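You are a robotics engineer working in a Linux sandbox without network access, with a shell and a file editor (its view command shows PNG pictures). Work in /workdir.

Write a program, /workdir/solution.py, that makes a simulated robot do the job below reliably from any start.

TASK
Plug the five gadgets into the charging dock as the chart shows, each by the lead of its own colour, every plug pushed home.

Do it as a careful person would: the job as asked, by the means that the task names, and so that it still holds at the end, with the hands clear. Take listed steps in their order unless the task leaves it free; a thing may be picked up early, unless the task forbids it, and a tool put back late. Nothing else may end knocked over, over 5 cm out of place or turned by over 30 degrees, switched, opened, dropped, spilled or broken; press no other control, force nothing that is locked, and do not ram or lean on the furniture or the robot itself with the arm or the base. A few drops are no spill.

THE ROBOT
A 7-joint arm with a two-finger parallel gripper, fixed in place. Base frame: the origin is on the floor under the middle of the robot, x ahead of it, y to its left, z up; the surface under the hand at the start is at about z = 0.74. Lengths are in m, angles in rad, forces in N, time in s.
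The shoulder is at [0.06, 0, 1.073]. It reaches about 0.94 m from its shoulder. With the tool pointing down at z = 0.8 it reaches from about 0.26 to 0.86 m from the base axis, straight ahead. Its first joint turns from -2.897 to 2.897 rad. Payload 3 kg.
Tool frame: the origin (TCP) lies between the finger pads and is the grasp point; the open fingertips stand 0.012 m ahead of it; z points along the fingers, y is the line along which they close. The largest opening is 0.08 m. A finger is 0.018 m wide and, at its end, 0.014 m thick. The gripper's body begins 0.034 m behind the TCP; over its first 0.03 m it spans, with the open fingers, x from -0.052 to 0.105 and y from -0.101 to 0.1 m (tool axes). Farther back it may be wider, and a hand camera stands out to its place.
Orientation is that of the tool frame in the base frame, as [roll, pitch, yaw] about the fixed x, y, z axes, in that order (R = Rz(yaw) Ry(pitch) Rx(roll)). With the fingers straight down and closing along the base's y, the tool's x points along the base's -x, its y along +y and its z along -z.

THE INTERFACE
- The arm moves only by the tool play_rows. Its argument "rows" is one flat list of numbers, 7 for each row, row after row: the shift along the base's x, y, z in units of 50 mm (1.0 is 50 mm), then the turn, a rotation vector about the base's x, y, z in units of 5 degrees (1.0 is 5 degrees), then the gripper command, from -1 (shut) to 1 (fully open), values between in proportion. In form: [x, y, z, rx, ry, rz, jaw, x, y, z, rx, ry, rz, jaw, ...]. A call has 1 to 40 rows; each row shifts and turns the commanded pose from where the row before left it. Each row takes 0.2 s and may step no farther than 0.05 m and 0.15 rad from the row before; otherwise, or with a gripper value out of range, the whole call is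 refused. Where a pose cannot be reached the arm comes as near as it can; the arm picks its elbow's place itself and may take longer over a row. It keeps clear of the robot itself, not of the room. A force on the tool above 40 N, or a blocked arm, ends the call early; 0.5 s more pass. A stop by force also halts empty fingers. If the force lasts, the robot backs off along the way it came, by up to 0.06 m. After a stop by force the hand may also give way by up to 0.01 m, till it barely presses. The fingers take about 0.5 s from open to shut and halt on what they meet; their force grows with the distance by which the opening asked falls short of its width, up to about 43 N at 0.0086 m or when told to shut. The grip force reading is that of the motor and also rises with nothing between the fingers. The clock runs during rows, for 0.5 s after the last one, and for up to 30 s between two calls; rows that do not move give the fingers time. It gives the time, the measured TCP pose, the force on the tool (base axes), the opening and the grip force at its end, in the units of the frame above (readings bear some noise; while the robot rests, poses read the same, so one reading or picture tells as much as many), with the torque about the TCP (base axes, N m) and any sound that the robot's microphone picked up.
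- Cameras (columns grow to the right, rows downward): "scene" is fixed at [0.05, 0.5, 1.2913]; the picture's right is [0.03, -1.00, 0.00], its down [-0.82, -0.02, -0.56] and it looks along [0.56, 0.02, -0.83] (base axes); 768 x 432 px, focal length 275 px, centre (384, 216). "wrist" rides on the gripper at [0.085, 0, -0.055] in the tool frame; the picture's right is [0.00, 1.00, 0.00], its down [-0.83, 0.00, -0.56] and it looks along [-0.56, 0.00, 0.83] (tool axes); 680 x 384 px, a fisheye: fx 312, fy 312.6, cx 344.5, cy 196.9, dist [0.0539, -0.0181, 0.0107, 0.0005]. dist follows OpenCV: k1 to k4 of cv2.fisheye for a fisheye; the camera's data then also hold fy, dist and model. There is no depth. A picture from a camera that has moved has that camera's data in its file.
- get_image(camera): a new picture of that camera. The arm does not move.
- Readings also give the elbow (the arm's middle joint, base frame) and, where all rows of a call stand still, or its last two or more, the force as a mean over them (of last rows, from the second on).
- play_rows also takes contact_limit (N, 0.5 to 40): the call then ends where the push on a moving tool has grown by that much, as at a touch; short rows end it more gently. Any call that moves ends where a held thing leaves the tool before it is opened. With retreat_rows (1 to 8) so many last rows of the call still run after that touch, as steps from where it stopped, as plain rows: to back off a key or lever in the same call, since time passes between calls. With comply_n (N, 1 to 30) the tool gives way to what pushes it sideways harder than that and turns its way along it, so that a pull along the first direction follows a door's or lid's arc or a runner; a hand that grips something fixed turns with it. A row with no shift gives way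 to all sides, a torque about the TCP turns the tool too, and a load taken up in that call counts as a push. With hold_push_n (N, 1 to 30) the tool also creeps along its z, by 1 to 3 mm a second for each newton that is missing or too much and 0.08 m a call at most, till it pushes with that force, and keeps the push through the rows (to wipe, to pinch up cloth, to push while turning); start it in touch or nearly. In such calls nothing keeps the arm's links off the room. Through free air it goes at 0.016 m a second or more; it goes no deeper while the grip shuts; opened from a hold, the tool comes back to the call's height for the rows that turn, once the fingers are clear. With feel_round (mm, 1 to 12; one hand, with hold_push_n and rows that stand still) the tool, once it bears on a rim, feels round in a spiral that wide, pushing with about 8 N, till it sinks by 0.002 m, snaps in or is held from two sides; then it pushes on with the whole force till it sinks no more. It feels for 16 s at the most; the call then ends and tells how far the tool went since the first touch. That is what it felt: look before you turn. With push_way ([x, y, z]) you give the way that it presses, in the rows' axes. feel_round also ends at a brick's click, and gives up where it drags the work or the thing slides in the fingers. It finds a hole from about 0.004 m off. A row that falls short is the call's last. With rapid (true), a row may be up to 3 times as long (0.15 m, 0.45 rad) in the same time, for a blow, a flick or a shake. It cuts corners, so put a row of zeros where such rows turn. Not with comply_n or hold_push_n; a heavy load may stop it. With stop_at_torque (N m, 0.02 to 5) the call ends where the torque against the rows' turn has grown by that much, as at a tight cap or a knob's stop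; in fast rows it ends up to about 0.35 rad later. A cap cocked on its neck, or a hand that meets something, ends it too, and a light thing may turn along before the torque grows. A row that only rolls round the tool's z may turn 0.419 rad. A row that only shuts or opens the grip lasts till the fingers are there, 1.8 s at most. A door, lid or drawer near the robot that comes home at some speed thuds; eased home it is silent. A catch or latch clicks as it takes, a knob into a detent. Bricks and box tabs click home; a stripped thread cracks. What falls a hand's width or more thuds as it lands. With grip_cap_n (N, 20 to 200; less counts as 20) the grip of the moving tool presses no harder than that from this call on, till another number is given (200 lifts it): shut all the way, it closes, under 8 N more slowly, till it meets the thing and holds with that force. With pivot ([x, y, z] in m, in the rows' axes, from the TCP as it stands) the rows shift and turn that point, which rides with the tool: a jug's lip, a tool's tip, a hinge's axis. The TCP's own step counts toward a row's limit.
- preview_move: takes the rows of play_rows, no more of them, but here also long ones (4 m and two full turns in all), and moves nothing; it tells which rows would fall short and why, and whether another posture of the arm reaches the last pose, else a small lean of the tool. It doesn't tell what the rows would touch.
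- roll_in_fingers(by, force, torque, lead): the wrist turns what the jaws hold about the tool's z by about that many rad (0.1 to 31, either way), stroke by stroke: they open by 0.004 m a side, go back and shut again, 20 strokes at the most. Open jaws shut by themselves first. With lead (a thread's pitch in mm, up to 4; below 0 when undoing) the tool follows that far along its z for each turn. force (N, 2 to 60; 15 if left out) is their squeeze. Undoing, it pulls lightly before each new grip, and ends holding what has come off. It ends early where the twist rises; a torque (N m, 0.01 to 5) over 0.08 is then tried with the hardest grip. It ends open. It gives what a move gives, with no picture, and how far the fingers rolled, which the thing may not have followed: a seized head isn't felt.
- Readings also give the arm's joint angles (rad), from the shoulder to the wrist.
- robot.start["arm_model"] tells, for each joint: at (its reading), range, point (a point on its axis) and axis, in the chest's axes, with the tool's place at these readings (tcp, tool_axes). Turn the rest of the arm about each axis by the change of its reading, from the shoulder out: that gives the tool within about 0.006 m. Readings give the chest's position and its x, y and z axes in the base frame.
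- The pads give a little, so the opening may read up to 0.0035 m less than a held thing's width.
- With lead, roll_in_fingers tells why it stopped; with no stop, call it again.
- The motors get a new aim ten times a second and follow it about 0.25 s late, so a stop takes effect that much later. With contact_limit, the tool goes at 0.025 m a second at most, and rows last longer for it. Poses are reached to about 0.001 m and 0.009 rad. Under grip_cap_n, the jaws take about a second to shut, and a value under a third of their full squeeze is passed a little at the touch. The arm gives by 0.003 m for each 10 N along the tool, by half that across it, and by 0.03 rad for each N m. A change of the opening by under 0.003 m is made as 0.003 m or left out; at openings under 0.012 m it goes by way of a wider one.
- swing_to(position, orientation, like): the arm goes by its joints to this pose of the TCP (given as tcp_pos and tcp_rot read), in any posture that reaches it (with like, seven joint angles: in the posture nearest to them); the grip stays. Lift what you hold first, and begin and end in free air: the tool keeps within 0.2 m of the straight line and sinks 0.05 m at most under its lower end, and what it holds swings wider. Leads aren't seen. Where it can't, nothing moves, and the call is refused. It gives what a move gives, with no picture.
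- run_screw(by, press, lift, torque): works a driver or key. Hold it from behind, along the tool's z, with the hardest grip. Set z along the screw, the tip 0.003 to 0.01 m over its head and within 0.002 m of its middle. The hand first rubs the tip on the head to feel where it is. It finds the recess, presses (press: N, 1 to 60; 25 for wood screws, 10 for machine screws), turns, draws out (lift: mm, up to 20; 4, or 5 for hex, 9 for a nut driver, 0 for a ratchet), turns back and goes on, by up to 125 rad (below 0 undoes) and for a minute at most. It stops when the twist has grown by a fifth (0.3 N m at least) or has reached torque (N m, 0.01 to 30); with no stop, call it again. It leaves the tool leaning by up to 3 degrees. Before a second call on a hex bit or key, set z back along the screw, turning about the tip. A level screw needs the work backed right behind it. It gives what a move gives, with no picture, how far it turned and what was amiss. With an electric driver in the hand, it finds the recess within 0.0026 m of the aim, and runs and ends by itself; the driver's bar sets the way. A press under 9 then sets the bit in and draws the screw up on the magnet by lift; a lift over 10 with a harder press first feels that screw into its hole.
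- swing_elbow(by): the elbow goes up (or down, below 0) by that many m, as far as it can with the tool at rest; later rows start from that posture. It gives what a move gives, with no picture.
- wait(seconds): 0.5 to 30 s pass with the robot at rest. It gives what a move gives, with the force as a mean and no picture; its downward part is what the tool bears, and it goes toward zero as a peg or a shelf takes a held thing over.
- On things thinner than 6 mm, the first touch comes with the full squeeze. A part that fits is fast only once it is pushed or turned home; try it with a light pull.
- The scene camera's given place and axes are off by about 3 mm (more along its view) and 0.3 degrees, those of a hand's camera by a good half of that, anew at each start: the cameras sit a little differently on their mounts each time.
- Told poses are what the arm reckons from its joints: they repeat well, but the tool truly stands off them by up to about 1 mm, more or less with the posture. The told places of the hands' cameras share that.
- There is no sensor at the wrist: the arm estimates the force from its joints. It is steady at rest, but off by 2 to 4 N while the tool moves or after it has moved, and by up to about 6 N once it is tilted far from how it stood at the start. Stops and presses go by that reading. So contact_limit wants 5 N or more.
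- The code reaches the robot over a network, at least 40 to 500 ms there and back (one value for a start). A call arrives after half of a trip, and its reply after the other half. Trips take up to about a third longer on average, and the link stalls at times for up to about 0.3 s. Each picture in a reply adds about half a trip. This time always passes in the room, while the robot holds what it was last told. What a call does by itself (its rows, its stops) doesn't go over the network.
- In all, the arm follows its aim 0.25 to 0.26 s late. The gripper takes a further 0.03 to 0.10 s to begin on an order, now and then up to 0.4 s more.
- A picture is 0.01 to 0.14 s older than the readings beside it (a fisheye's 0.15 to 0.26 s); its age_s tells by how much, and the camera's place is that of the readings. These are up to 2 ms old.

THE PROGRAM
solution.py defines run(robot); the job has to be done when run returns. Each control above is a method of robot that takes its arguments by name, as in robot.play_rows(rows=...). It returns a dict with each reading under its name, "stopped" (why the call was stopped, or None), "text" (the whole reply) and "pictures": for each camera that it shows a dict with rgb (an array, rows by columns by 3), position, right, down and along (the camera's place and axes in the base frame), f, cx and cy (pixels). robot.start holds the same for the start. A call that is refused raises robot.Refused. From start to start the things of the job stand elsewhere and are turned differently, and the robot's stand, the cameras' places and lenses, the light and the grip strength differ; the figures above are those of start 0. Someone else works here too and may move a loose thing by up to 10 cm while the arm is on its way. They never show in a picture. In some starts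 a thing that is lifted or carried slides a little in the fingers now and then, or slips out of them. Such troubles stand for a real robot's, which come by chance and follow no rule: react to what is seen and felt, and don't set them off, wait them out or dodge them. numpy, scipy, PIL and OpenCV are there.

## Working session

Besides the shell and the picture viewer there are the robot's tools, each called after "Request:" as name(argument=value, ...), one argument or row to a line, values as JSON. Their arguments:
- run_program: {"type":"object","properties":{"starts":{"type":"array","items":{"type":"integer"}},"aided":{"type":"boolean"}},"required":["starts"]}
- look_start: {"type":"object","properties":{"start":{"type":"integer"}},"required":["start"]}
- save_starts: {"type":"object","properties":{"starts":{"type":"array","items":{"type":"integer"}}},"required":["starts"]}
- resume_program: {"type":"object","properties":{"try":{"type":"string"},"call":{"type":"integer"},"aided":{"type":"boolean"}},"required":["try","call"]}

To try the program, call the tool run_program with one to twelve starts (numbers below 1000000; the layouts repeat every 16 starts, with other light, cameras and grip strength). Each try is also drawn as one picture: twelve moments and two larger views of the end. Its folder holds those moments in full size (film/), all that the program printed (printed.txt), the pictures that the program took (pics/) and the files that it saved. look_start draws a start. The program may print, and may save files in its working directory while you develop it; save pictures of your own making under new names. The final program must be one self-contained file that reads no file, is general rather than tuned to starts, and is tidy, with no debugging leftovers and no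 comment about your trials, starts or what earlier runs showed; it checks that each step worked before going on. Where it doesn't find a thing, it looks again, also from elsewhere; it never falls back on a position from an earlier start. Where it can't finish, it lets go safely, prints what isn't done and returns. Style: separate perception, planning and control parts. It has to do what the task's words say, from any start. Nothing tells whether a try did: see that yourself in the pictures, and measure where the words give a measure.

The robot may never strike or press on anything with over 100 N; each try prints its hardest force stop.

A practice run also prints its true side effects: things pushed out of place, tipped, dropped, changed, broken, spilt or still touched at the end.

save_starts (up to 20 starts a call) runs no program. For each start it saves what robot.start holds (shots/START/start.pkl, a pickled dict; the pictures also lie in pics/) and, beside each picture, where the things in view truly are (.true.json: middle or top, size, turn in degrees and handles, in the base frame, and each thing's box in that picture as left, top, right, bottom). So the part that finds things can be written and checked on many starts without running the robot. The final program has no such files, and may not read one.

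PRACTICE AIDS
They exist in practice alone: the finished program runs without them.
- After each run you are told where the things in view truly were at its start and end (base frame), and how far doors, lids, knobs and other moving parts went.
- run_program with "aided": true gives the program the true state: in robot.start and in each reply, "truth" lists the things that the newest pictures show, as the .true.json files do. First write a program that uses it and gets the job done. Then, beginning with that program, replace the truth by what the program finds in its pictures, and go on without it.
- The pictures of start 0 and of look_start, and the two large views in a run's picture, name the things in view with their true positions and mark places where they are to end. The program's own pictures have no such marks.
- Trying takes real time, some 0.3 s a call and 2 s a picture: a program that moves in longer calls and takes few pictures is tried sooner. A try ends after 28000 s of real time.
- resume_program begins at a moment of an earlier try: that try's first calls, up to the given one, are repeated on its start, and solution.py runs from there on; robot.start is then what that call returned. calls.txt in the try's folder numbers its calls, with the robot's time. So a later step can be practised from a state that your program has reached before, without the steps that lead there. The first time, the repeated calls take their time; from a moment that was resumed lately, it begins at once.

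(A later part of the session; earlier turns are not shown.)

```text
chest axes: [[1.0, -0.0001, 0.0], [0.0001, 1.0, 0.0], [0.0, 0.0, 1.0]]
Traceback (most recent call last):
  File "solution.py", line 499, in run
    vs=[go(0,-0.11,0.29,0,0)]
        ~~^^^^^^^^^^^^^^^^^^
  File "solution.py", line 496, in go
    t=time.time(); ok=a.move(p,R); v=a.look(); print(ok,np.round((a.position-p)*1000,1),np.round(a.joints,2),a.kinematics.solve(p,R),round(time.time()-t,1)); return v
                                     ~~~~~~^^
  File "solution.py", line 483, in look
    self._read(reply)
    ~~~~~~~~~~^^^^^^^
  File "solution.py", line 414, in _read
    self.position = np.array(reply["tcp_pos"], float)
                             ~~~~~^^^^^^^^^^^
KeyError: 'tcp_pos'

start 7: the program crashed; ended at 15 s after 5 calls; force stops 0; side effects: none; picture: runs/020_start7/film.png
truly, at the start (base frame, m): red lead middle [0.309, 0.646, 0.742]; wide red plug middle [0.388, 0.561, 0.744], turned 60.0 degrees; small red plug middle [0.413, 0.595, 0.745], turned -45.0 degrees; green lead middle [0.536, 0.199, 0.742]; wide green plug middle [0.483, 0.302, 0.744], turned -129.0 degrees; small green plug middle [0.524, 0.313, 0.744], turned 105.0 degrees; blue lead middle [0.265, 0.483, 0.742]; wide blue plug middle [0.361, 0.417, 0.744], turned 59.0 degrees; small blue plug middle [0.376, 0.456, 0.744], turned -25.0 degrees; pink lead middle [0.21, 0.621, 0.742]; wide pink plug middle [0.293, 0.54, 0.744], turned 50.0 degrees; small pink plug middle [0.315, 0.575, 0.744], turned -35.0 degrees; yellow lead middle [0.694, 0.266, 0.742]; wide yellow plug middle [0.603, 0.338, 0.744], turned 42.0 degrees; small yellow plug middle [0.636, 0.364, 0.744], turned 124.0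 degrees
truly, at the end (base frame, m): red lead middle [0.309, 0.646, 0.742]; wide red plug middle [0.388, 0.561, 0.744], turned 60.0 degrees; small red plug middle [0.413, 0.595, 0.745], turned -45.0 degrees; green lead middle [0.536, 0.199, 0.742]; wide green plug middle [0.483, 0.302, 0.744], turned -129.0 degrees; small green plug middle [0.524, 0.313, 0.744], turned 105.0 degrees; blue lead middle [0.265, 0.483, 0.742]; wide blue plug middle [0.361, 0.417, 0.744], turned 59.0 degrees; small blue plug middle [0.376, 0.456, 0.744], turned -25.0 degrees; pink lead middle [0.21, 0.621, 0.742]; wide pink plug middle [0.293, 0.54, 0.744], turned 50.0 degrees; small pink plug middle [0.315, 0.575, 0.744], turned -35.0 degrees; yellow lead middle [0.694, 0.266, 0.742]; wide yellow plug middle [0.603, 0.338, 0.744], turned 42.0 degrees; small yellow plug middle [0.636, 0.364, 0.744], turned 124.0 degrees; music player middle [0.564, 0.522, 0.798], turned -45.0 degrees
[(Site(origin=array([0.502 , 0.466 , 0.7736]), yaw=np.float64(-0.7941248096574199)), 0.6965243816375732), (Site(origin=array([0.502 , 0.462 , 0.7736]), yaw=np.float64(-0.767944870877505)), 0.7276175022125244)]
[ 0.536  0.194  0.29   1.888 -0.061  1.065  0.049]
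[ 0.536  0.194  0.29   1.888 -0.061  1.065  0.049] time: 13.0
tcp_pos: [0.4779, 0.4368, 1.0485]
tcp_rot: [3.14, 0.003, -2.341]
wrist_force: [-1.8, 0.0, -0.1]
ft_torque: [0.23, -0.4, -0.03]
gripper_width: 0.0802
grasp_force: 0.0
joint angles: [0.536, 0.194, 0.29, 1.888, -0.061, 1.065, 0.049]
elbow: [0.167, 0.0911, 1.3681]
joints allow a turn about the tool's z of: [2.094, -3.665]
chest position: [-0.0001, 0.0002, 1.0731]
chest axes: [[1.0, -0.0001, 0.0], [0.0001, 1.0, 0.0], [0.0, 0.0, 1.0]]
Traceback (most recent call last):
  File "solution.py", line 499, in run
    vs=[go(0,-0.11,0.29,0,0)]
        ~~^^^^^^^^^^^^^^^^^^
  File "solution.py", line 496, in go
    t=time.time(); ok=a.move(p,R); v=a.look(); print(ok,np.round((a.position-p)*1000,1),np.round(a.joints,2),a.kinematics.solve(p,R),round(time.time()-t,1)); return v
                                     ~~~~~~^^
  File "solution.py", line 483, in look
    self._read(reply)
    ~~~~~~~~~~^^^^^^^
  File "solution.py", line 414, in _read
    self.position = np.array(reply["tcp_pos"], float)
                             ~~~~~^^^^^^^^^^^
KeyError: 'tcp_pos'

start 8: the program crashed; ended at 16 s after 6 calls; force stops 0; side effects: none; picture: runs/020_start8/film.png
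truly, at the start (base frame, m): red lead middle [0.261, 0.497, 0.742]; wide red plug middle [0.356, 0.429, 0.744], turned -75.0 degrees; small red plug middle [0.373, 0.469, 0.745], turned -53.0 degrees; green lead middle [0.563, 0.221, 0.742]; wide green plug middle [0.463, 0.282, 0.744], turned -98.0 degrees; small green plug middle [0.492, 0.312, 0.744], turned 136.0 degrees; blue lead middle [0.21, 0.566, 0.744]; wide blue plug middle [0.256, 0.454, 0.745], turned 119.0 degrees; small blue plug middle [0.284, 0.485, 0.744], turned 119.0 degrees; pink lead middle [0.214, 0.638, 0.743]; wide pink plug middle [0.279, 0.547, 0.744], turned -82.0 degrees; small pink plug middle [0.309, 0.57, 0.744], turned -90.0 degrees; yellow lead middle [0.736, 0.286, 0.742]; wide yellow plug middle [0.626, 0.323, 0.744], turned 62.0 degrees; small yellow plug middle [0.648, 0.359, 0.744], turned 144.0 degrees
truly, at the end (base frame, m): red lead middle [0.261, 0.497, 0.742]; wide red plug middle [0.356, 0.429, 0.744], turned -75.0 degrees; small red plug middle [0.373, 0.469, 0.745], turned -53.0 degrees; green lead middle [0.563, 0.221, 0.742]; wide green plug middle [0.463, 0.282, 0.744], turned -98.0 degrees; small green plug middle [0.492, 0.312, 0.744], turned 136.0 degrees; blue lead middle [0.21, 0.566, 0.744]; wide blue plug middle [0.256, 0.454, 0.745], turned 119.0 degrees; small blue plug middle [0.284, 0.485, 0.744], turned 119.0 degrees; pink lead middle [0.214, 0.638, 0.743]; wide pink plug middle [0.279, 0.547, 0.744], turned -82.0 degrees; small pink plug middle [0.309, 0.57, 0.744], turned -90.0 degrees; yellow lead middle [0.736, 0.286, 0.742]; wide yellow plug middle [0.626, 0.323, 0.744], turned 62.0 degrees; small yellow plug middle [0.648, 0.359, 0.744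], turned 144.0 degrees; music player middle [0.564, 0.522, 0.798], turned -45.0 degrees
[(Site(origin=array([0.512 , 0.466 , 0.7736]), yaw=np.float64(-0.7766715171374766)), 0.8094976544380188), (Site(origin=array([0.51  , 0.462 , 0.7736]), yaw=np.float64(-0.767944870877505)), 0.6624152064323425)]
[ 1.136  0.208 -0.365  1.787  0.086  1.162 -0.051]
[ 0.84   0.194 -0.044  1.791  0.014  1.157 -0.002] time: 13.3
tcp_pos: [0.4878, 0.4413, 1.0815]
tcp_rot: [3.138, 0.0, -2.348]
wrist_force: [0.3, 0.5, -0.1]
ft_torque: [-0.02, -0.06, 0.17]
gripper_width: 0.0799
grasp_force: 0.2
joint angles: [0.84, 0.194, -0.044, 1.791, 0.014, 1.157, -0.002]
elbow: [0.1571, 0.103, 1.3671]
chest position: [-0.0, 0.0001, 1.073]
chest axes: [[1.0, 0.0, 0.0], [0.0, 1.0, 0.0], [0.0, 0.0, 1.0]]
Traceback (most recent call last):
  File "solution.py", line 499, in run
    vs=[go(0,-0.11,0.29,0,0)]
        ~~^^^^^^^^^^^^^^^^^^
  File "solution.py", line 496, in go
    t=time.time(); ok=a.move(p,R); v=a.look(); print(ok,np.round((a.position-p)*1000,1),np.round(a.joints,2),a.kinematics.solve(p,R),round(time.time()-t,1)); return v
                                     ~~~~~~^^
  File "solution.py", line 483, in look
    self._read(reply)
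    ~~~~~~~~~~^^^^^^^
  File "solution.py", line 414, in _read
    self.position = np.array(reply["tcp_pos"], float)
                             ~~~~~^^^^^^^^^^^
KeyError: 'tcp_pos'

start 9: the program crashed; ended at 14 s after 5 calls; force stops 0; side effects: none; picture: runs/020_start9/film.png
truly, at the start (base frame, m): red lead middle [0.299, 0.721, 0.742]; wide red plug middle [0.373, 0.631, 0.744], turned 132.0 degrees; small red plug middle [0.399, 0.662, 0.745], turned -44.0 degrees; green lead middle [0.54, 0.348, 0.743]; wide green plug middle [0.432, 0.376, 0.744], turned -58.0 degrees; small green plug middle [0.444, 0.416, 0.744], turned 165.0 degrees; blue lead middle [0.14, 0.629, 0.742]; wide blue plug middle [0.236, 0.565, 0.744], turned 46.0 degrees; small blue plug middle [0.251, 0.604, 0.744], turned -9.0 degrees; pink lead middle [0.325, 0.606, 0.742]; wide pink plug middle [0.362, 0.497, 0.744], turned 47.0 degrees; small pink plug middle [0.398, 0.518, 0.744], turned -62.0 degrees; yellow lead middle [0.631, 0.288, 0.742]; wide yellow plug middle [0.534, 0.35, 0.744], turned 107.0 degrees; small yellow plug middle [0.564, 0.38, 0.744], turned 131.0 degrees; pocket speaker middle [0.509, 0.648, 0.79], turned -45.0 degrees
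truly, at the end (base frame, m): red lead middle [0.299, 0.721, 0.742]; wide red plug middle [0.373, 0.631, 0.744], turned 132.0 degrees; small red plug middle [0.399, 0.662, 0.745], turned -44.0 degrees; green lead middle [0.54, 0.348, 0.743]; wide green plug middle [0.432, 0.376, 0.744], turned -58.0 degrees; small green plug middle [0.444, 0.416, 0.744], turned 165.0 degrees; blue lead middle [0.14, 0.629, 0.742]; wide blue plug middle [0.236, 0.565, 0.744], turned 46.0 degrees; small blue plug middle [0.251, 0.604, 0.744], turned -9.0 degrees; pink lead middle [0.325, 0.606, 0.742]; wide pink plug middle [0.362, 0.497, 0.744], turned 47.0 degrees; small pink plug middle [0.398, 0.518, 0.744], turned -62.0 degrees; yellow lead middle [0.631, 0.288, 0.742]; wide yellow plug middle [0.534, 0.35, 0.744], turned 107.0 degrees; small yellow plug middle [0.564, 0.38, 0.744], turned 131.0 degrees; music player middle [0.564, 0.592, 0.798], turned -45.0 degrees
[(Site(origin=array([0.506 , 0.538 , 0.7736]), yaw=np.float64(-0.8028514559173916)), 0.7299496531486511), (Site(origin=array([0.508 , 0.536 , 0.7736]), yaw=np.float64(-0.7941248096574199)), 0.7347489595413208)]
[ 0.908  0.394 -0.031  1.649  0.014  1.105  0.094]
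[ 0.908  0.394 -0.031  1.649  0.014  1.105  0.094] time: 11.4
tcp_pos: [0.4833, 0.5114, 1.0245]
tcp_rot: [3.141, -0.005, -2.365]
wrist_force: [-0.7, -1.2, -1.8]
ft_torque: [-0.01, -0.25, 0.11]
gripper_width: 0.0801
grasp_force: 0.1
joint angles: [0.908, 0.394, -0.031, 1.649, 0.014, 1.105, 0.094]
elbow: [0.1838, 0.1543, 1.3329]
joints allow a turn about the tool's z of: [2.094, -3.84]
chest position: [0.0, -0.0, 1.0731]
chest axes: [[1.0, 0.0, -0.0001], [0.0, 1.0, 0.0], [0.0001, 0.0, 1.0]]
Traceback (most recent call last):
  File "solution.py", line 499, in run
    vs=[go(0,-0.11,0.29,0,0)]
        ~~^^^^^^^^^^^^^^^^^^
  File "solution.py", line 496, in go
    t=time.time(); ok=a.move(p,R); v=a.look(); print(ok,np.round((a.position-p)*1000,1),np.round(a.joints,2),a.kinematics.solve(p,R),round(time.time()-t,1)); return v
                                     ~~~~~~^^
  File "solution.py", line 483, in look
    self._read(reply)
    ~~~~~~~~~~^^^^^^^
  File "solution.py", line 414, in _read
    self.position = np.array(reply["tcp_pos"], float)
                             ~~~~~^^^^^^^^^^^
KeyError: 'tcp_pos'

start 10: the program crashed; ended at 17 s after 6 calls; force stops 0; side effects: none; picture: runs/020_start10/film.png
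truly, at the start (base frame, m): red lead middle [0.222, 0.541, 0.744]; wide red plug middle [0.223, 0.428, 0.744], turned -73.0 degrees; small red plug middle [0.25, 0.46, 0.745], turned 0.0 degrees; green lead middle [0.352, 0.223, 0.742]; wide green plug middle [0.276, 0.311, 0.744], turned -114.0 degrees; small green plug middle [0.312, 0.331, 0.744], turned 119.0 degrees; blue lead middle [0.073, 0.571, 0.742]; wide blue plug middle [0.114, 0.463, 0.744], turned 0.0 degrees; small blue plug middle [0.149, 0.486, 0.744], turned -58.0 degrees; pink lead middle [0.114, 0.632, 0.742]; wide pink plug middle [0.173, 0.532, 0.744], turned 10.0 degrees; small pink plug middle [0.204, 0.561, 0.744], turned -166.0 degrees; yellow lead middle [0.484, 0.257, 0.742]; wide yellow plug middle [0.371, 0.281, 0.744], turned 68.0 degrees; small yellow plug middle [0.388, 0.32, 0.744], turned 150.0 degrees; mooncake middle [0.639, 0.094, 0.753], turned -45.0 degrees
truly, at the end (base frame, m): red lead middle [0.222, 0.541, 0.744]; wide red plug middle [0.223, 0.428, 0.744], turned -73.0 degrees; small red plug middle [0.25, 0.46, 0.745], turned 0.0 degrees; green lead middle [0.352, 0.223, 0.742]; wide green plug middle [0.276, 0.311, 0.744], turned -114.0 degrees; small green plug middle [0.312, 0.331, 0.744], turned 119.0 degrees; blue lead middle [0.073, 0.571, 0.742]; wide blue plug middle [0.114, 0.463, 0.744], turned 0.0 degrees; small blue plug middle [0.149, 0.486, 0.744], turned -58.0 degrees; pink lead middle [0.114, 0.632, 0.742]; wide pink plug middle [0.173, 0.532, 0.744], turned 10.0 degrees; small pink plug middle [0.204, 0.561, 0.744], turned -166.0 degrees; yellow lead middle [0.484, 0.257, 0.742]; wide yellow plug middle [0.371, 0.281, 0.744], turned 68.0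 degrees; small yellow plug middle [0.388, 0.32, 0.744], turned 150.0 degrees; music player middle [0.423, 0.522, 0.798], turned -45.0 degrees
[(Site(origin=array([0.37  , 0.468 , 0.7736]), yaw=np.float64(-0.7766715171374766)), 0.8094398975372314), (Site(origin=array([0.366 , 0.468 , 0.7736]), yaw=np.float64(-0.767944870877505)), 0.6835048794746399)]
[ 1.452 -0.061 -0.445  2.14  -0.035  1.056  0.23 ]
[ 1.203 -0.059 -0.201  2.147 -0.016  1.051  0.22 ] time: 14.2
tcp_pos: [0.3449, 0.4429, 1.0683]
tcp_rot: [-3.14, 0.002, -2.349]
wrist_force: [-0.6, 1.6, 1.3]
ft_torque: [-0.3, -0.05, 0.12]
gripper_width: 0.0801
grasp_force: 0.1
joint angles: [1.203, -0.059, -0.201, 2.147, -0.016, 1.051, 0.22]
elbow: [0.098, 0.052, 1.3929]
chest position: [0.0001, -0.0, 1.073]
chest axes: [[1.0, 0.0, 0.0], [0.0, 1.0, 0.0], [0.0, 0.0, 1.0]]
Traceback (most recent call last):
  File "solution.py", line 499, in run
    vs=[go(0,-0.11,0.29,0,0)]
        ~~^^^^^^^^^^^^^^^^^^
  File "solution.py", line 496, in go
    t=time.time(); ok=a.move(p,R); v=a.look(); print(ok,np.round((a.position-p)*1000,1),np.round(a.joints,2),a.kinematics.solve(p,R),round(time.time()-t,1)); return v
                                     ~~~~~~^^
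  File "solution.py", line 483, in look
    self._read(reply)
    ~~~~~~~~~~^^^^^^^
  File "solution.py", line 414, in _read
    self.position = np.array(reply["tcp_pos"], float)
                             ~~~~~^^^^^^^^^^^
KeyError: 'tcp_pos'

start 11: the program crashed; ended at 15 s after 6 calls; force stops 0; side effects: none; picture: runs/020_start11/film.png
truly, at the start (base frame, m): red lead middle [0.135, 0.594, 0.742]; wide red plug middle [0.223, 0.518, 0.744], turned 24.0 degrees; small red plug middle [0.245, 0.554, 0.745], turned -44.0 degrees; green lead middle [0.397, 0.381, 0.744]; wide green plug middle [0.287, 0.408, 0.744], turned 142.0 degrees; small green plug middle [0.301, 0.447, 0.744], turned 148.0 degrees; blue lead middle [-0.011, 0.639, 0.743]; wide blue plug middle [0.084, 0.566, 0.744], turned 23.0 degrees; small blue plug middle [0.101, 0.622, 0.744], turned 161.0 degrees; pink lead middle [0.106, 0.665, 0.745]; wide pink plug middle [0.168, 0.565, 0.745], turned 136.0 degrees; small pink plug middle [0.207, 0.607, 0.744], turned -84.0 degrees; yellow lead middle [0.406, 0.243, 0.742]; wide yellow plug middle [0.358, 0.348, 0.744], turned 33.0 degrees; small yellow plug middle [0.399, 0.357, 0.744], turned 123.0 degrees
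truly, at the end (base frame, m): red lead middle [0.135, 0.594, 0.742]; wide red plug middle [0.223, 0.518, 0.744], turned 24.0 degrees; small red plug middle [0.245, 0.554, 0.745], turned -44.0 degrees; green lead middle [0.397, 0.381, 0.744]; wide green plug middle [0.287, 0.408, 0.744], turned 142.0 degrees; small green plug middle [0.301, 0.447, 0.744], turned 148.0 degrees; blue lead middle [-0.011, 0.639, 0.743]; wide blue plug middle [0.084, 0.566, 0.744], turned 23.0 degrees; small blue plug middle [0.101, 0.622, 0.744], turned 161.0 degrees; pink lead middle [0.106, 0.665, 0.745]; wide pink plug middle [0.168, 0.565, 0.745], turned 136.0 degrees; small pink plug middle [0.207, 0.607, 0.744], turned -84.0 degrees; yellow lead middle [0.406, 0.243, 0.742]; wide yellow plug middle [0.358, 0.348, 0.744], turned 33.0 degrees; small yellow plug middle [0.399, 0.357, 0.744], turned 123.0 degrees; music player middle [0.423, 0.592, 0.798], turned -45.0 degrees
[(Site(origin=array([0.372 , 0.532 , 0.7736]), yaw=np.float64(-0.767944870877505)), 0.8258499503135681), (Site(origin=array([0.364 , 0.532 , 0.7736]), yaw=np.float64(-0.7592182246175333)), 0.6660738587379456)]
[ 0.764  0.154  0.302  1.995 -0.059  1.     0.291]
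[ 1.023  0.147  0.033  1.998 -0.01   0.997  0.26 ] time: 13.3
tcp_pos: [0.3479, 0.5072, 1.028]
tcp_rot: [-3.138, 0.002, -2.34]
wrist_force: [1.0, 0.6, -0.4]
ft_torque: [-0.1, 0.1, -0.05]
gripper_width: 0.08
grasp_force: 0.1
joint angles: [1.023, 0.147, 0.033, 1.998, -0.01, 0.997, 0.26]
elbow: [0.1238, 0.1102, 1.3742]
chest position: [-0.0, 0.0001, 1.0732]
chest axes: [[1.0, 0.0, 0.0], [0.0, 1.0, 0.0], [0.0, 0.0, 1.0]]
Traceback (most recent call last):
  File "solution.py", line 499, in run
    vs=[go(0,-0.11,0.29,0,0)]
        ~~^^^^^^^^^^^^^^^^^^
  File "solution.py", line 496, in go
    t=time.time(); ok=a.move(p,R); v=a.look(); print(ok,np.round((a.position-p)*1000,1),np.round(a.joints,2),a.kinematics.solve(p,R),round(time.time()-t,1)); return v
                                     ~~~~~~^^
  File "solution.py", line 483, in look
    self._read(reply)
    ~~~~~~~~~~^^^^^^^
  File "solution.py", line 414, in _read
    self.position = np.array(reply["tcp_pos"], float)
                             ~~~~~^^^^^^^^^^^
KeyError: 'tcp_pos'
```

```bash
cd /workdir; ls runs | tail -12
```

```text
020_start0
020_start1
020_start10
020_start11
020_start2
020_start3
020_start4
020_start5
020_start6
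020_start7
020_start8
020_start9
```

```bash
cd /workdir; ls; ls src dev runs | head -100; cat src/a_head.py src/b_cam.py
```

```text
dev
pics
runs
shots
solution.py
src
start0
dev:
_all.py
a.png
b.png
base.py
build.py
cal0.npy
col.py
dock16.pkl
e1.py
e10.py
e11.py
e12.py
e13.py
e14.py
e2.py
e3.py
e4.py
e5.py
e6.py
e7.py
e8.py
e9.py
geo.py
kin.py
last.py
lib.py
m1.py
m2.py
m3.py
m4.py
m5.py
m6.py
mont.py
sc0.png
sc1.png
sc2.png
sc3.png
wr0.png
wr1.png
wr2.png
wr3.png
x1.py

runs:
002_start0
003_start0
004_start0
005_start0
006_start0
007_start16
008_start0
009_start0
010_start0
011_start10
012_start10
013_start0
014_start0
015_start0
016_start0
017_start0
018_start0
019_start0
020_start0
020_start1
020_start10
020_start11
020_start2
020_start3
020_start4
020_start5
020_start6
020_start7
020_start8
020_start9

src:
a_head.py
b_cam.py
c_dock.py
m_kin.py
s_arm.py
"""Plug five gadgets into a charging dock, each by the lead of its own colour, as a chart shows.

A plug lies flat but has to go in upright. So each one is picked up with a leaning hand, stood on its
tip on the table and turned in the fingers till it points almost along them, and then tapped into its
socket and pushed home. The wide plug of a lead goes first, then the small one.

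Parts: geometry and models of the things, perception, planning, control, and the job itself.
"""
from dataclasses import dataclass, field

import cv2
import numpy as np
from scipy.optimize import least_squares
from scipy.spatial.transform import Rotation

# ======================================================================================================
# Geometry and models
# ======================================================================================================

UP = np.array([0.0, 0.0, 1.0])
TABLE_Z = 0.74                                  # as told for the robot; measured later on

# The dock, from the middle of its third slot: along the row of slots, toward the back, up.
SLOT_PITCH = 0.034
SLOT_SIZE = (0.0131, 0.0055)
DOCK_HEIGHT = 0.0336
DOCK_TOP = (-0.088, 0.088, -0.034, 0.020)
DIGIT_ROW = -0.021

# Shares of red, green and blue in a colour, once the dock's top is made grey.
COLOURS = {"red": (0.60, 0.205, 0.195), "green": (0.235, 0.455, 0.31), "blue": (0.18, 0.295, 0.525),
           "pink": (0.417, 0.264, 0.319), "yellow": (0.477, 0.395, 0.128)}
BRIGHTNESS = {"red": 0.39, "green": 0.45, "blue": 0.4, "pink": 0.9, "yellow": 0.8}
BACKGROUNDS = ((0.43, 0.337, 0.233), (0.333, 0.333, 0.334), (0.475, 0.31, 0.215), (0.30, 0.33, 0.37),
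               (0.39, 0.32, 0.29))


@dataclass(frozen=True)
class Shape:
    """A kind of plug. Its own axes: x toward the tip, y across its width, z through its thickness."""
    length: float
    width: float
    thickness: float
    tip: float
    tip_width: float
    tip_thickness: float


WIDE = Shape(0.0255, 0.016, 0.0086, 0.012, 0.012, 0.0045)
SMALL_FLAT = Shape(0.0235, 0.012, 0.008, 0.007, 0.0083, 0.0026)
SMALL_ROUND = Shape(0.0235, 0.010, 0.010, 0.010, 0.004, 0.004)
BOOT = 0.0085


def unit(v):
    v = np.asarray(v, float)
    return v / np.linalg.norm(v)


def level(v):
    """The horizontal direction of v."""
    return unit([v[0], v[1], 0.0])


def turn(rotvec):
    return Rotation.from_rotvec(rotvec).as_matrix()


def turn_between(r_from, r_to):
    return Rotation.from_matrix(r_to @ r_from.T).as_rotvec()


def tool_axes(heading, lean=0.0):
    """Tool axes with x toward heading and the fingers down, swung toward heading by lean (degrees)."""
    h, t = level(heading), np.radians(lean)
    x, z = h * np.cos(t) + UP * np.sin(t), h * np.sin(t) - UP * np.cos(t)
    return np.column_stack([x, np.cross(z, x), z])


@dataclass
class Site:
    """The dock's frame: origin in its third slot, 'along' from slot 1 to 5, 'back' toward the gadgets."""
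    origin: np.ndarray
    yaw: float

    @property
    def along(self):
        return np.array([np.cos(self.yaw), np.sin(self.yaw), 0.0])

    @property
    def back(self):
        return np.cross(UP, self.along)

    @property
    def table(self):
        return self.origin[2] - DOCK_HEIGHT

    def at(self, along, back, height):
        """A point by its place in this frame and its height over the table."""
        return self.origin + along * self.along + back * self.back + (height - DOCK_HEIGHT) * UP

    def local(self, points):
        return (np.asarray(points) - self.at(0, 0, 0)) @ np.column_stack([self.along, self.back, UP])

    def heading(self, degrees):
        """A horizontal direction: 0 is to the front, 90 along the slots, -90 the other way."""
        a = np.radians(degrees)
        return np.sin(a) * self.along - np.cos(a) * self.back

    def slot(self, number):
        return self.at((number - 3) * SLOT_PITCH, 0, DOCK_HEIGHT)


@dataclass
class Plug:
    """A plug as it was seen: the middle of its body and its axes."""
    shape: Shape
    centre: np.ndarray
    axes: np.ndarray
    misfit: float = 0.0

    @property
    def axis(self):
        return self.axes[:, 0]


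# ======================================================================================================
# Perception
# ======================================================================================================

@dataclass
class Lens:
    """What is learnt about the wrist camera: its offset and turn on its mount, and what white looks like."""
    mount: np.ndarray = field(default_factory=lambda: np.zeros(6))
    white: np.ndarray = field(default_factory=lambda: np.full(3, 200.0))


class View:
    """A picture with its camera."""

    def __init__(self, picture, lens=None):
        self.rgb = np.ascontiguousarray(picture["rgb"])
        u, _, vt = np.linalg.svd(np.array([picture["right"], picture["down"], picture["along"]], float))
        self.told_place, self.told_axes = np.array(picture["position"], float), u @ vt
        self.focal = np.array([picture["f"], picture.get("fy", picture["f"])], float)
        self.middle = np.array([picture["cx"], picture["cy"]], float)
        self.dist = np.array(picture["dist"], float) if picture.get("model") == "fisheye" else None
        self.use(lens or Lens())

    def use(self, lens):
        self.lens, self.maps = lens, {}
        self.place = self.told_place + lens.mount[:3] @ self.told_axes
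        self.axes = turn(lens.mount[3:]) @ self.told_axes

    def _bend(self, angle):
        a2, k = angle * angle, self.dist
        return 1 + a2 * (k[0] + a2 * (k[1] + a2 * (k[2] + a2 * k[3])))

    def project(self, points):
        q = (np.asarray(points, float) - self.place) @ self.axes.T
        if self.dist is None:
            return q[..., :2] / np.maximum(q[..., 2:], 1e-6) * self.focal + self.middle
        r = np.hypot(q[..., 0], q[..., 1])
        angle = np.arctan2(r, q[..., 2])
        return q[..., :2] * (angle * self._bend(angle) / np.maximum(r, 1e-12))[..., None] * self.focal + self.middle

    def ray(self, pixels):
        m = (np.asarray(pixels, float) - self.middle) / self.focal
        r = np.hypot(m[..., 0], m[..., 1])
        angle = np.arctan(r)
        if self.dist is not None:
            for _ in range(12):
                angle = r / self._bend(angle)
        q = np.concatenate([m * (np.sin(angle) / np.maximum(r, 1e-12))[..., None], np.cos(angle)[..., None]], -1)
        return q @ self.axes

    def on_plane(self, pixels, point, normal=UP):
        ray = self.ray(pixels)
        return self.place + ray * (((point - self.place) @ normal) / (ray @ normal))[..., None]

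    def shows(self, points, margin=4):
        p = self.project(points)
        h, w = self.rgb.shape[:2]
        return (p[..., 0] > margin) & (p[..., 0] < w - 1 - margin) & (p[..., 1] > margin) & (p[..., 1] < h - 1 - margin)

    def sample(self, image, points):
        """The image at a two-dimensional array of points in the room; zero outside the picture."""
        p = self.project(points).astype(np.float32)
        return cv2.remap(image, p[..., 0], p[..., 1], cv2.INTER_LINEAR)

    def _balanced(self):
        if "balanced" not in self.maps:
            smooth = cv2.GaussianBlur(self.rgb.astype(np.float32), (0, 0), 0.7)
            self.maps["balanced"] = smooth / self.lens.white.astype(np.float32)
        return self.maps["balanced"]

    @property
    def light(self):
        """Brightness; the dock's top is about 1."""
        if "light" not in self.maps:
            self.maps["light"] = self._balanced().mean(2)
        return self.maps["light"]

    def colour(self, name):
        """How much each pixel is of this colour rather than of any other or of the room, 0 to 1."""
        if name not in self.maps:
            shares = self._balanced() + np.float32(0.012)
            shares = shares / shares.sum(2, keepdims=True)
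            own, result = np.array(COLOURS[name]), np.ones(self.rgb.shape[:2], np.float32)
            for other in [c for n, c in COLOURS.items() if n != name] + list(BACKGROUNDS):
                step = (own - other) / ((own - other) @ (own - other))
                result = np.minimum(result, shares @ step.astype(np.float32) - np.float32(step @ other))
            lit = np.clip(self.light / BRIGHTNESS[name] / 0.12 - 1, 0, 1)
            self.maps[name] = np.clip((result - 0.5) * 1.7 + 0.5, 0, 1) * lit
        return self.maps[name]


def sheet(centre, right, up, half_width, half_height, step):
    """A grid of points on a plane, laid out like a picture of it."""
    nx, ny = int(round(half_width / step)), int(round(half_height / step))
    x, y = np.meshgrid(np.arange(-nx, nx + 1) * step, np.arange(ny, -ny - 1, -1) * step)
    return centre + x[..., None] * right + y[..., None] * up


def meeting_point(views, pixels):
    """Where the rays through these pixels meet, and by how much the worst of them misses."""
    across = [np.eye(3) - np.outer(r, r) for r in (v.ray(p) for v, p in zip(views, pixels))]
    point = np.linalg.lstsq(sum(across), sum(a @ v.place for a, v in zip(across, views)), rcond=None)[0]
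    return point, max(np.linalg.norm(a @ (point - v.place)) for a, v in zip(across, views))
```

```bash
cd /workdir; cat src/c_dock.py src/m_kin.py src/s_arm.py; cat dev/build.py dev/lib.py dev/x1.py dev/last.py
```

```text
def dock_template(step):
    """The dock from above (white top, dark slots, grey digits, dark surround) and where that holds."""
    grid = sheet(np.zeros(2), np.array([1.0, 0]), np.array([0, 1.0]), 0.108, 0.108, step)
    x, y = grid[..., 0], grid[..., 1]
    left, right, front, back = DOCK_TOP
    look = ((x > left) & (x < right) & (y > front) & (y < back)).astype(np.float32)
    for k in range(-2, 3):
        look[(abs(x - k * SLOT_PITCH) < 0.0066) & (abs(y) < 0.0028)] = 0
        look[(abs(x - k * SLOT_PITCH) < 0.005) & (abs(y - DIGIT_ROW) < 0.009)] = 0.4
    mask = (x > left - 0.009) & (x < right + 0.009) & (y > front - 0.009) & (y < back + 0.009)
    return ((look - look[mask].mean()) * mask).astype(np.float32), mask.astype(np.float32)


def find_dock(view, around, reach):
    """The best match for the dock within reach of a point: a rough Site and the match's score."""
    step = 0.002
    centre = np.array([around[0], around[1], TABLE_Z + DOCK_HEIGHT])
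    grid = sheet(centre, np.array([1.0, 0, 0]), np.array([0, 1.0, 0]), reach + 0.108, reach + 0.108, step)
    whiteness = np.log(view.sample(view.rgb, grid).min(2).astype(np.float32) + 15)
    look, mask = dock_template(step)
    half = look.shape[0] // 2

    def match(degrees):
        warp = cv2.getRotationMatrix2D((half, half), degrees, 1)
        t, m = (cv2.warpAffine(a, warp, a.shape) for a in (look, mask))
        total, squares = (cv2.matchTemplate(a, m, cv2.TM_CCORR) for a in (whiteness, whiteness ** 2))
        spread = np.maximum(squares - total ** 2 / m.sum(), 0) + 0.01 * m.sum()
        score = cv2.matchTemplate(whiteness, t, cv2.TM_CCORR) / np.sqrt(spread * (t * t).sum())
        _, best, _, (i, j) = cv2.minMaxLoc(score)
        return best, degrees, i, j

    rough = max(match(a) for a in range(-180, 180, 3))[1]
    score, degrees, i, j = max(match(rough + a) for a in np.arange(-2, 2.1, 0.5))
    return Site(grid[j + half, i + half].copy(), np.radians(degrees)), score


def find_hole(view, guess, site, size, reach):
    """The pixel of the middle of a dark hole of this size on a level top near guess; None if it is unclear."""
    step, border = 0.00025, 0.0025
    half = np.array(size) / 2 + border
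    grid = sheet(guess, site.along, site.back, half[0] + reach, half[1] + reach, step)
    if not view.shows(grid[[0, 0, -1, -1], [0, -1, 0, -1]]).all():
        return None
    offsets = sheet(np.zeros(2), np.array([1.0, 0]), np.array([0, 1.0]), half[0], half[1], step)
    look = np.clip((np.abs(offsets) - np.array(size) / 2).max(2) / 0.001 + 0.5, 0, 1).astype(np.float32)
    score = cv2.matchTemplate(view.sample(view.light, grid), look, cv2.TM_CCOEFF_NORMED)
    _, best, _, (i, j) = cv2.minMaxLoc(score)
    if best < 0.6 or not (0 < i < score.shape[1] - 1 and 0 < j < score.shape[0] - 1):
        return None
    weight = np.clip(score - 0.9 * best, 0, None)
    rows, columns = np.indices(score.shape)
    i, j = (columns * weight).sum() / weight.sum(), (rows * weight).sum() / weight.sum()
    shift = (i - (score.shape[1] - 1) / 2) * site.along - (j - (score.shape[0] - 1) / 2) * site.back
    return view.project(guess + shift * step)


def white_of(views, site):
    """The colour of the dock's top, between its slots."""
    spots = np.array([[site.at((k + 0.5) * SLOT_PITCH, b, DOCK_HEIGHT) for k in range(-2, 2)] for b in (-0.02, -0.01, 0)])
    seen = [v.sample(v.rgb, spots)[v.shows(spots)] for v in views]
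    seen = np.concatenate(seen).astype(float)
    light = seen.mean(1)
    usable = (light > 0.6 * np.median(light)) & (seen.max(1) < 250)
    return np.median(seen[usable if usable.sum() > 5 else light > 0], 0)


def calibrate(views, site):
    """Fits the dock's frame and the wrist camera's mount to the slots in several views.

    Returns the site, the lens and the number of slot sightings that agree with them."""
    lens = Lens(white=white_of(views, site))

    def model(x):
        fitted = Lens(x[4:], lens.white)
        for view in views:
            view.use(fitted)
        return Site(x[:3], x[3]), fitted

    def errors(x):
        fitted = model(x)[0]
        seen = [view.project(fitted.slot(k)) - pixel for view, k, pixel in sightings]
        return np.concatenate(seen + [x[4:7] / 0.002 * 0.5, x[7:] / 0.0035 * 0.5])

    x = np.r_[site.origin, site.yaw, np.zeros(6)]
    for reach in (0.007, 0.0025):
        site = model(x)[0]
        sightings = [(v, k, find_hole(v, site.slot(k), site, SLOT_SIZE, reach)) for v in views for k in range(1, 6)]
        sightings = [s for s in sightings if s[2] is not None]
        if len(sightings) < 6:
            return site, lens, 0
        x = least_squares(errors, x, x_scale=0.001, loss="soft_l1", f_scale=0.5).x
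    agree = int((np.linalg.norm(errors(x)[:-6].reshape(-1, 2), axis=1) < 1.5).sum())
    return *model(x), agree


# ======================================================================================================
# Planning
# ======================================================================================================

class Kinematics:
    """The arm's joints, from the model that the robot tells."""

    def __init__(self, start):
        model, chest = start["arm_model"], np.array(start["chest axes"], float).T
        origin = np.array(start["chest position"], float)
        self.rest, self.limits = np.array(model["at"]), np.array(model["range"])
        self.axes = np.array([unit(chest @ a) for a in model["axis"]])
        self.points = np.array(model["point"]) @ chest.T + origin
        self.tcp, self.tool = chest @ model["tcp"] + origin, chest @ np.array(model["tool_axes"]).T

    def forward(self, joints):
        """The TCP, the tool's axes, and each joint's axis and a point on it."""
        r, t, axes, points = np.eye(3), np.zeros(3), [], []
        steps = Rotation.from_rotvec(self.axes * (joints - self.rest)[:, None]).as_matrix()
        for axis, point, step in zip(self.axes, self.points, steps):
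            axes.append(r @ axis)
            points.append(r @ point + t)
            t, r = t + r @ (point - step @ point), r @ step
        return r @ self.tcp + t, r @ self.tool, np.array(axes), np.array(points)

    def plain_posture(self, position, axes):
        """Elbow up, facing the position, with the last joint turned the way that its range allows."""
        offset = position - self.points[0]
        joints = np.array([np.arctan2(offset[1], offset[0]), 0.4, 0, 1.9, 0, 0.85, 0])
        flat, heading = self.forward(joints)[1], level(axes[:, 0])
        middle = self.limits[6].mean()
        twist = np.arctan2(heading @ flat[:, 1], heading @ flat[:, 0])
        joints[6] = (twist - middle + np.pi) % (2 * np.pi) - np.pi + middle
        return joints

    def solve(self, position, axes):
        """Joint angles near the plain posture that reach this pose, or None."""
        low, high = self.limits[:, 0] + 0.06, self.limits[:, 1] - 0.06
        joints = np.clip(self.plain_posture(position, axes), low, high)
        for _ in range(40):
            tcp, tool, joint_axes, points = self.forward(joints)
            error = np.r_[position - tcp, 0.3 * turn_between(tool, axes)]
            if np.linalg.norm(error) < 5e-4:
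                return joints
            jacobian = np.vstack([np.cross(joint_axes, tcp - points).T, 0.3 * joint_axes.T])
            for _ in range(3):
                step = jacobian.T @ np.linalg.solve(jacobian @ jacobian.T + 2e-4 * np.eye(6), error)
                stuck = ((joints <= low) & (step < 0)) | ((joints >= high) & (step > 0))
                if not stuck.any():
                    break
                jacobian[:, stuck] = 0
            joints = np.clip(joints + step * min(1.0, 0.3 / max(np.abs(step).max(), 1e-9)), low, high)
        return None

    def heading_change(self, from_position, from_axes, to_position, to_axes):
        """The turn about the vertical between two poses, the way round that the last joint can go."""
        a, b = self.plain_posture(from_position, from_axes), self.plain_posture(to_position, to_axes)
        return (b[0] - a[0]) - (b[6] - a[6])


WRIST_CAMERA = np.array([0.085, 0.0, -0.055])


def viewpoint(place, heading, lean):
    """The tool's pose that puts the wrist camera at this place. It looks straight down at a lean of 34."""
    axes = tool_axes(heading, lean)
    return place - axes @ WRIST_CAMERA, axes


# ======================================================================================================
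# Control
# ======================================================================================================

class Setback(Exception):
    """A step did not work; the job looks again and starts that plug anew."""


class Arm:
    """Moves the tool to poses. Rows count from the commanded pose, so that is kept beside the measured one."""

    def __init__(self, robot):
        self.robot, self.kinematics = robot, Kinematics(robot.start)
        self.lens, self.jaw = Lens(), 1.0
        self._read(robot.start)
        self.rebase()

    def _read(self, reply):
        self.position = np.array(reply["tcp_pos"], float)
        self.axes = Rotation.from_euler("xyz", reply["tcp_rot"]).as_matrix()
        self.force = np.array(reply["wrist_force"], float)
        self.opening = float(reply["gripper_width"])
        self.joints = np.array(reply["joint angles"], float)
        self.text = reply.get("text") or ""
        self.stopped = reply.get("stopped")

    def rebase(self):
        self.aim, self.aim_axes = self.position.copy(), self.axes.copy()

    def _rows(self, poses):
        rows = []
        for position, axes in poses:
            shift, spin = (position - self.aim) / 0.05, np.degrees(turn_between(self.aim_axes, axes)) / 5
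            rows.append([*shift, *spin, self.jaw])
            self.aim, self.aim_axes = np.array(position, float), axes
        return rows

    def follow(self, poses, **options):
        """Goes through these poses, a row for each. False if that was cut short."""
        for first in range(0, len(poses), 40):
            rows = self._rows(poses[first:first + 40])
            self._read(self.robot.play_rows(rows=[float(v) for row in rows for v in row], **options))
            if self.stopped or "out of reach" in self.text:
                self.rebase()
                return False
        return True

    def line(self, position, axes=None, step=0.03, start=None):
        """Poses on the straight way from start (else the commanded pose) to this one."""
        p0, r0 = start or (self.aim, self.aim_axes)
        axes = r0 if axes is None else axes
        swing = self.kinematics.heading_change(p0, r0, position, axes)
        rest = turn_between(r0, turn(-swing * UP) @ axes)
        count = int(max(1, np.ceil(np.linalg.norm(position - p0) / step), np.ceil((abs(swing) + np.linalg.norm(rest)) / 0.13)))
        return [(p0 + (position - p0) * s, turn(swing * s * UP) @ turn(rest * s) @ r0) for s in np.arange(1, count + 1) / count]

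    def move(self, position, axes=None, step=0.03, **options):
        return self.follow(self.line(np.asarray(position, float), axes, step), **options)

    def route(self, *poses, step=0.03, **options):
        """Goes through several poses (position, axes) in one go."""
        path = []
        for position, axes in poses:
            path += self.line(np.asarray(position, float), axes, step, path[-1] if path else None)
        return self.follow(path, **options)

    def rest(self, rows=2, **options):
        return self.follow([(self.aim, self.aim_axes)] * rows, **options)

    def set_jaws(self, opening):
        self.jaw = float(np.clip(opening / 0.04 - 1, -1, 1))

    def straighten(self):
        """Brings a posture that has wandered back to the plain one. The hand has to be in free air."""
        plain = self.kinematics.solve(self.aim, self.aim_axes)
        if plain is None or np.abs(plain - self.joints).max() < 0.3:
            return
        try:
            self._read(self.robot.swing_to(position=[float(v) for v in self.aim], like=[float(v) for v in plain],
                                           orientation=[float(v) for v in Rotation.from_matrix(self.aim_axes).as_euler("xyz")]))
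        except self.robot.Refused:
            return
        self.rebase()

    def look(self, camera="wrist"):
        self.rest(1)
        reply = self.robot.get_image(camera=camera)
        self._read(reply)
        return View(reply["pictures"][camera], self.lens if camera == "wrist" else None)


import glob,sys
src=''.join(open(f).read() for f in sorted(glob.glob('/workdir/src/[a-y]_*.py')))
extra=''.join(open('/workdir/dev/'+f).read() for f in sys.argv[1:])
open('/workdir/solution.py','w').write(src.rstrip()+'\n'+('\n\n'+extra if extra else ''))
import sys,glob,json,pickle,cv2,numpy as np,os
from mont import mont
np.set_printoptions(precision=4,suppress=True,linewidth=200)
_src=''.join(open(f).read() for f in sorted(glob.glob('/workdir/src/[a-y]_*.py')))
open('/workdir/dev/_all.py','w').write(_src)
from _all import *
def loadv(path,lens=None):
    p=json.load(open(path[:-4]+'.json')); p['rgb']=cv2.imread(path)[...,::-1].copy(); return View(p,lens)
def pics(run,cam='wrist'): return sorted(glob.glob(glob.glob(f'/workdir/runs/{run}*')[0]+f'/pics/*_{cam}.png'),key=lambda p:int(p.split('/')[-1].split('_')[0]))
PAL={'red':(0,0,255),'green':(0,255,0),'blue':(255,60,0),'pink':(255,100,255),'yellow':(0,255,255)}
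def colmap(v):
    o=np.repeat((v.light*60)[...,None],3,2)
    for k,c in PAL.items(): m=v.colour(k)[...,None]; o=o*(1-m)+m*np.array(c)
    return o.clip(0,255).astype(np.uint8)
def bright(v): return np.ascontiguousarray((v.rgb/v.lens.white*230).clip(0,255).astype(np.uint8)[...,::-1])
import pickle,time
def run(robot):
    np.set_printoptions(precision=4,suppress=True,linewidth=200)
    a=Arm(robot)
    c=[find_dock(View(p),(0.45,0.25),0.45) for p in robot.start['pictures'].values()]
    print(c)
    site=max(c,key=lambda x:x[1])[0]
    def go(dd,nn,h,hd,lean):
        p,R=viewpoint(site.at(dd,nn,h),site.heading(hd),lean)
        t=time.time(); ok=a.move(p,R); v=a.look(); print(ok,np.round((a.position-p)*1000,1),np.round(a.joints,2),a.kinematics.solve(p,R),round(time.time()-t,1)); return v
    a.move([a.aim[0],a.aim[1],max(a.aim[2],1.02)])
    p,R=viewpoint(site.at(0,-0.12,0.32),site.heading(0),0); a.move([p[0],p[1],a.aim[2]],R); print(a.joints); a.straighten(); print(a.joints,a.text)
    vs=[go(0,-0.11,0.29,0,0)]
    site,s=find_dock(vs[0],site.origin,0.1); print(site,s)
    vs+=[go(-0.15,-0.03,0.27,-65,0),go(-0.03,-0.03,0.24,0,0),go(0.17,0.0,0.29,85,0),go(0.04,-0.10,0.17,15,-5)]
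    site,a.lens,ag=calibrate(vs,site); print(site,a.lens,ag)
    go(0.13,-0.17,0.28,0,15); go(-0.15,-0.17,0.28,0,15)
    pickle.dump((site.origin,site.yaw,a.lens.mount,a.lens.white),open('cal.pkl','wb'))
import cv2,glob,numpy as np,sys
from mont import mont
run,cols,idx=sys.argv[1],int(sys.argv[2]),[int(v) for v in sys.argv[3:]]
f=sorted(glob.glob(glob.glob(f'../runs/{run}*')[0]+'/pics/*.png'))
ims=[]
for k in idx:
    p=f[k] if k<0 else [q for q in f if int(q.split('/')[-1].split('_')[0])==k][0]
    i=cv2.imread(p)
    if 'scene' in p: i=cv2.resize(i[90:320,200:608],(680,384),interpolation=cv2.INTER_CUBIC)
    i=np.clip(i*min(2.5,110/i.mean()),0,255).astype(np.uint8); cv2.putText(i,p.split('/')[-1][:4],(5,20),0,0.6,(0,255,255),1); ims.append(i)
mont(ims,cols,'a.png')
```

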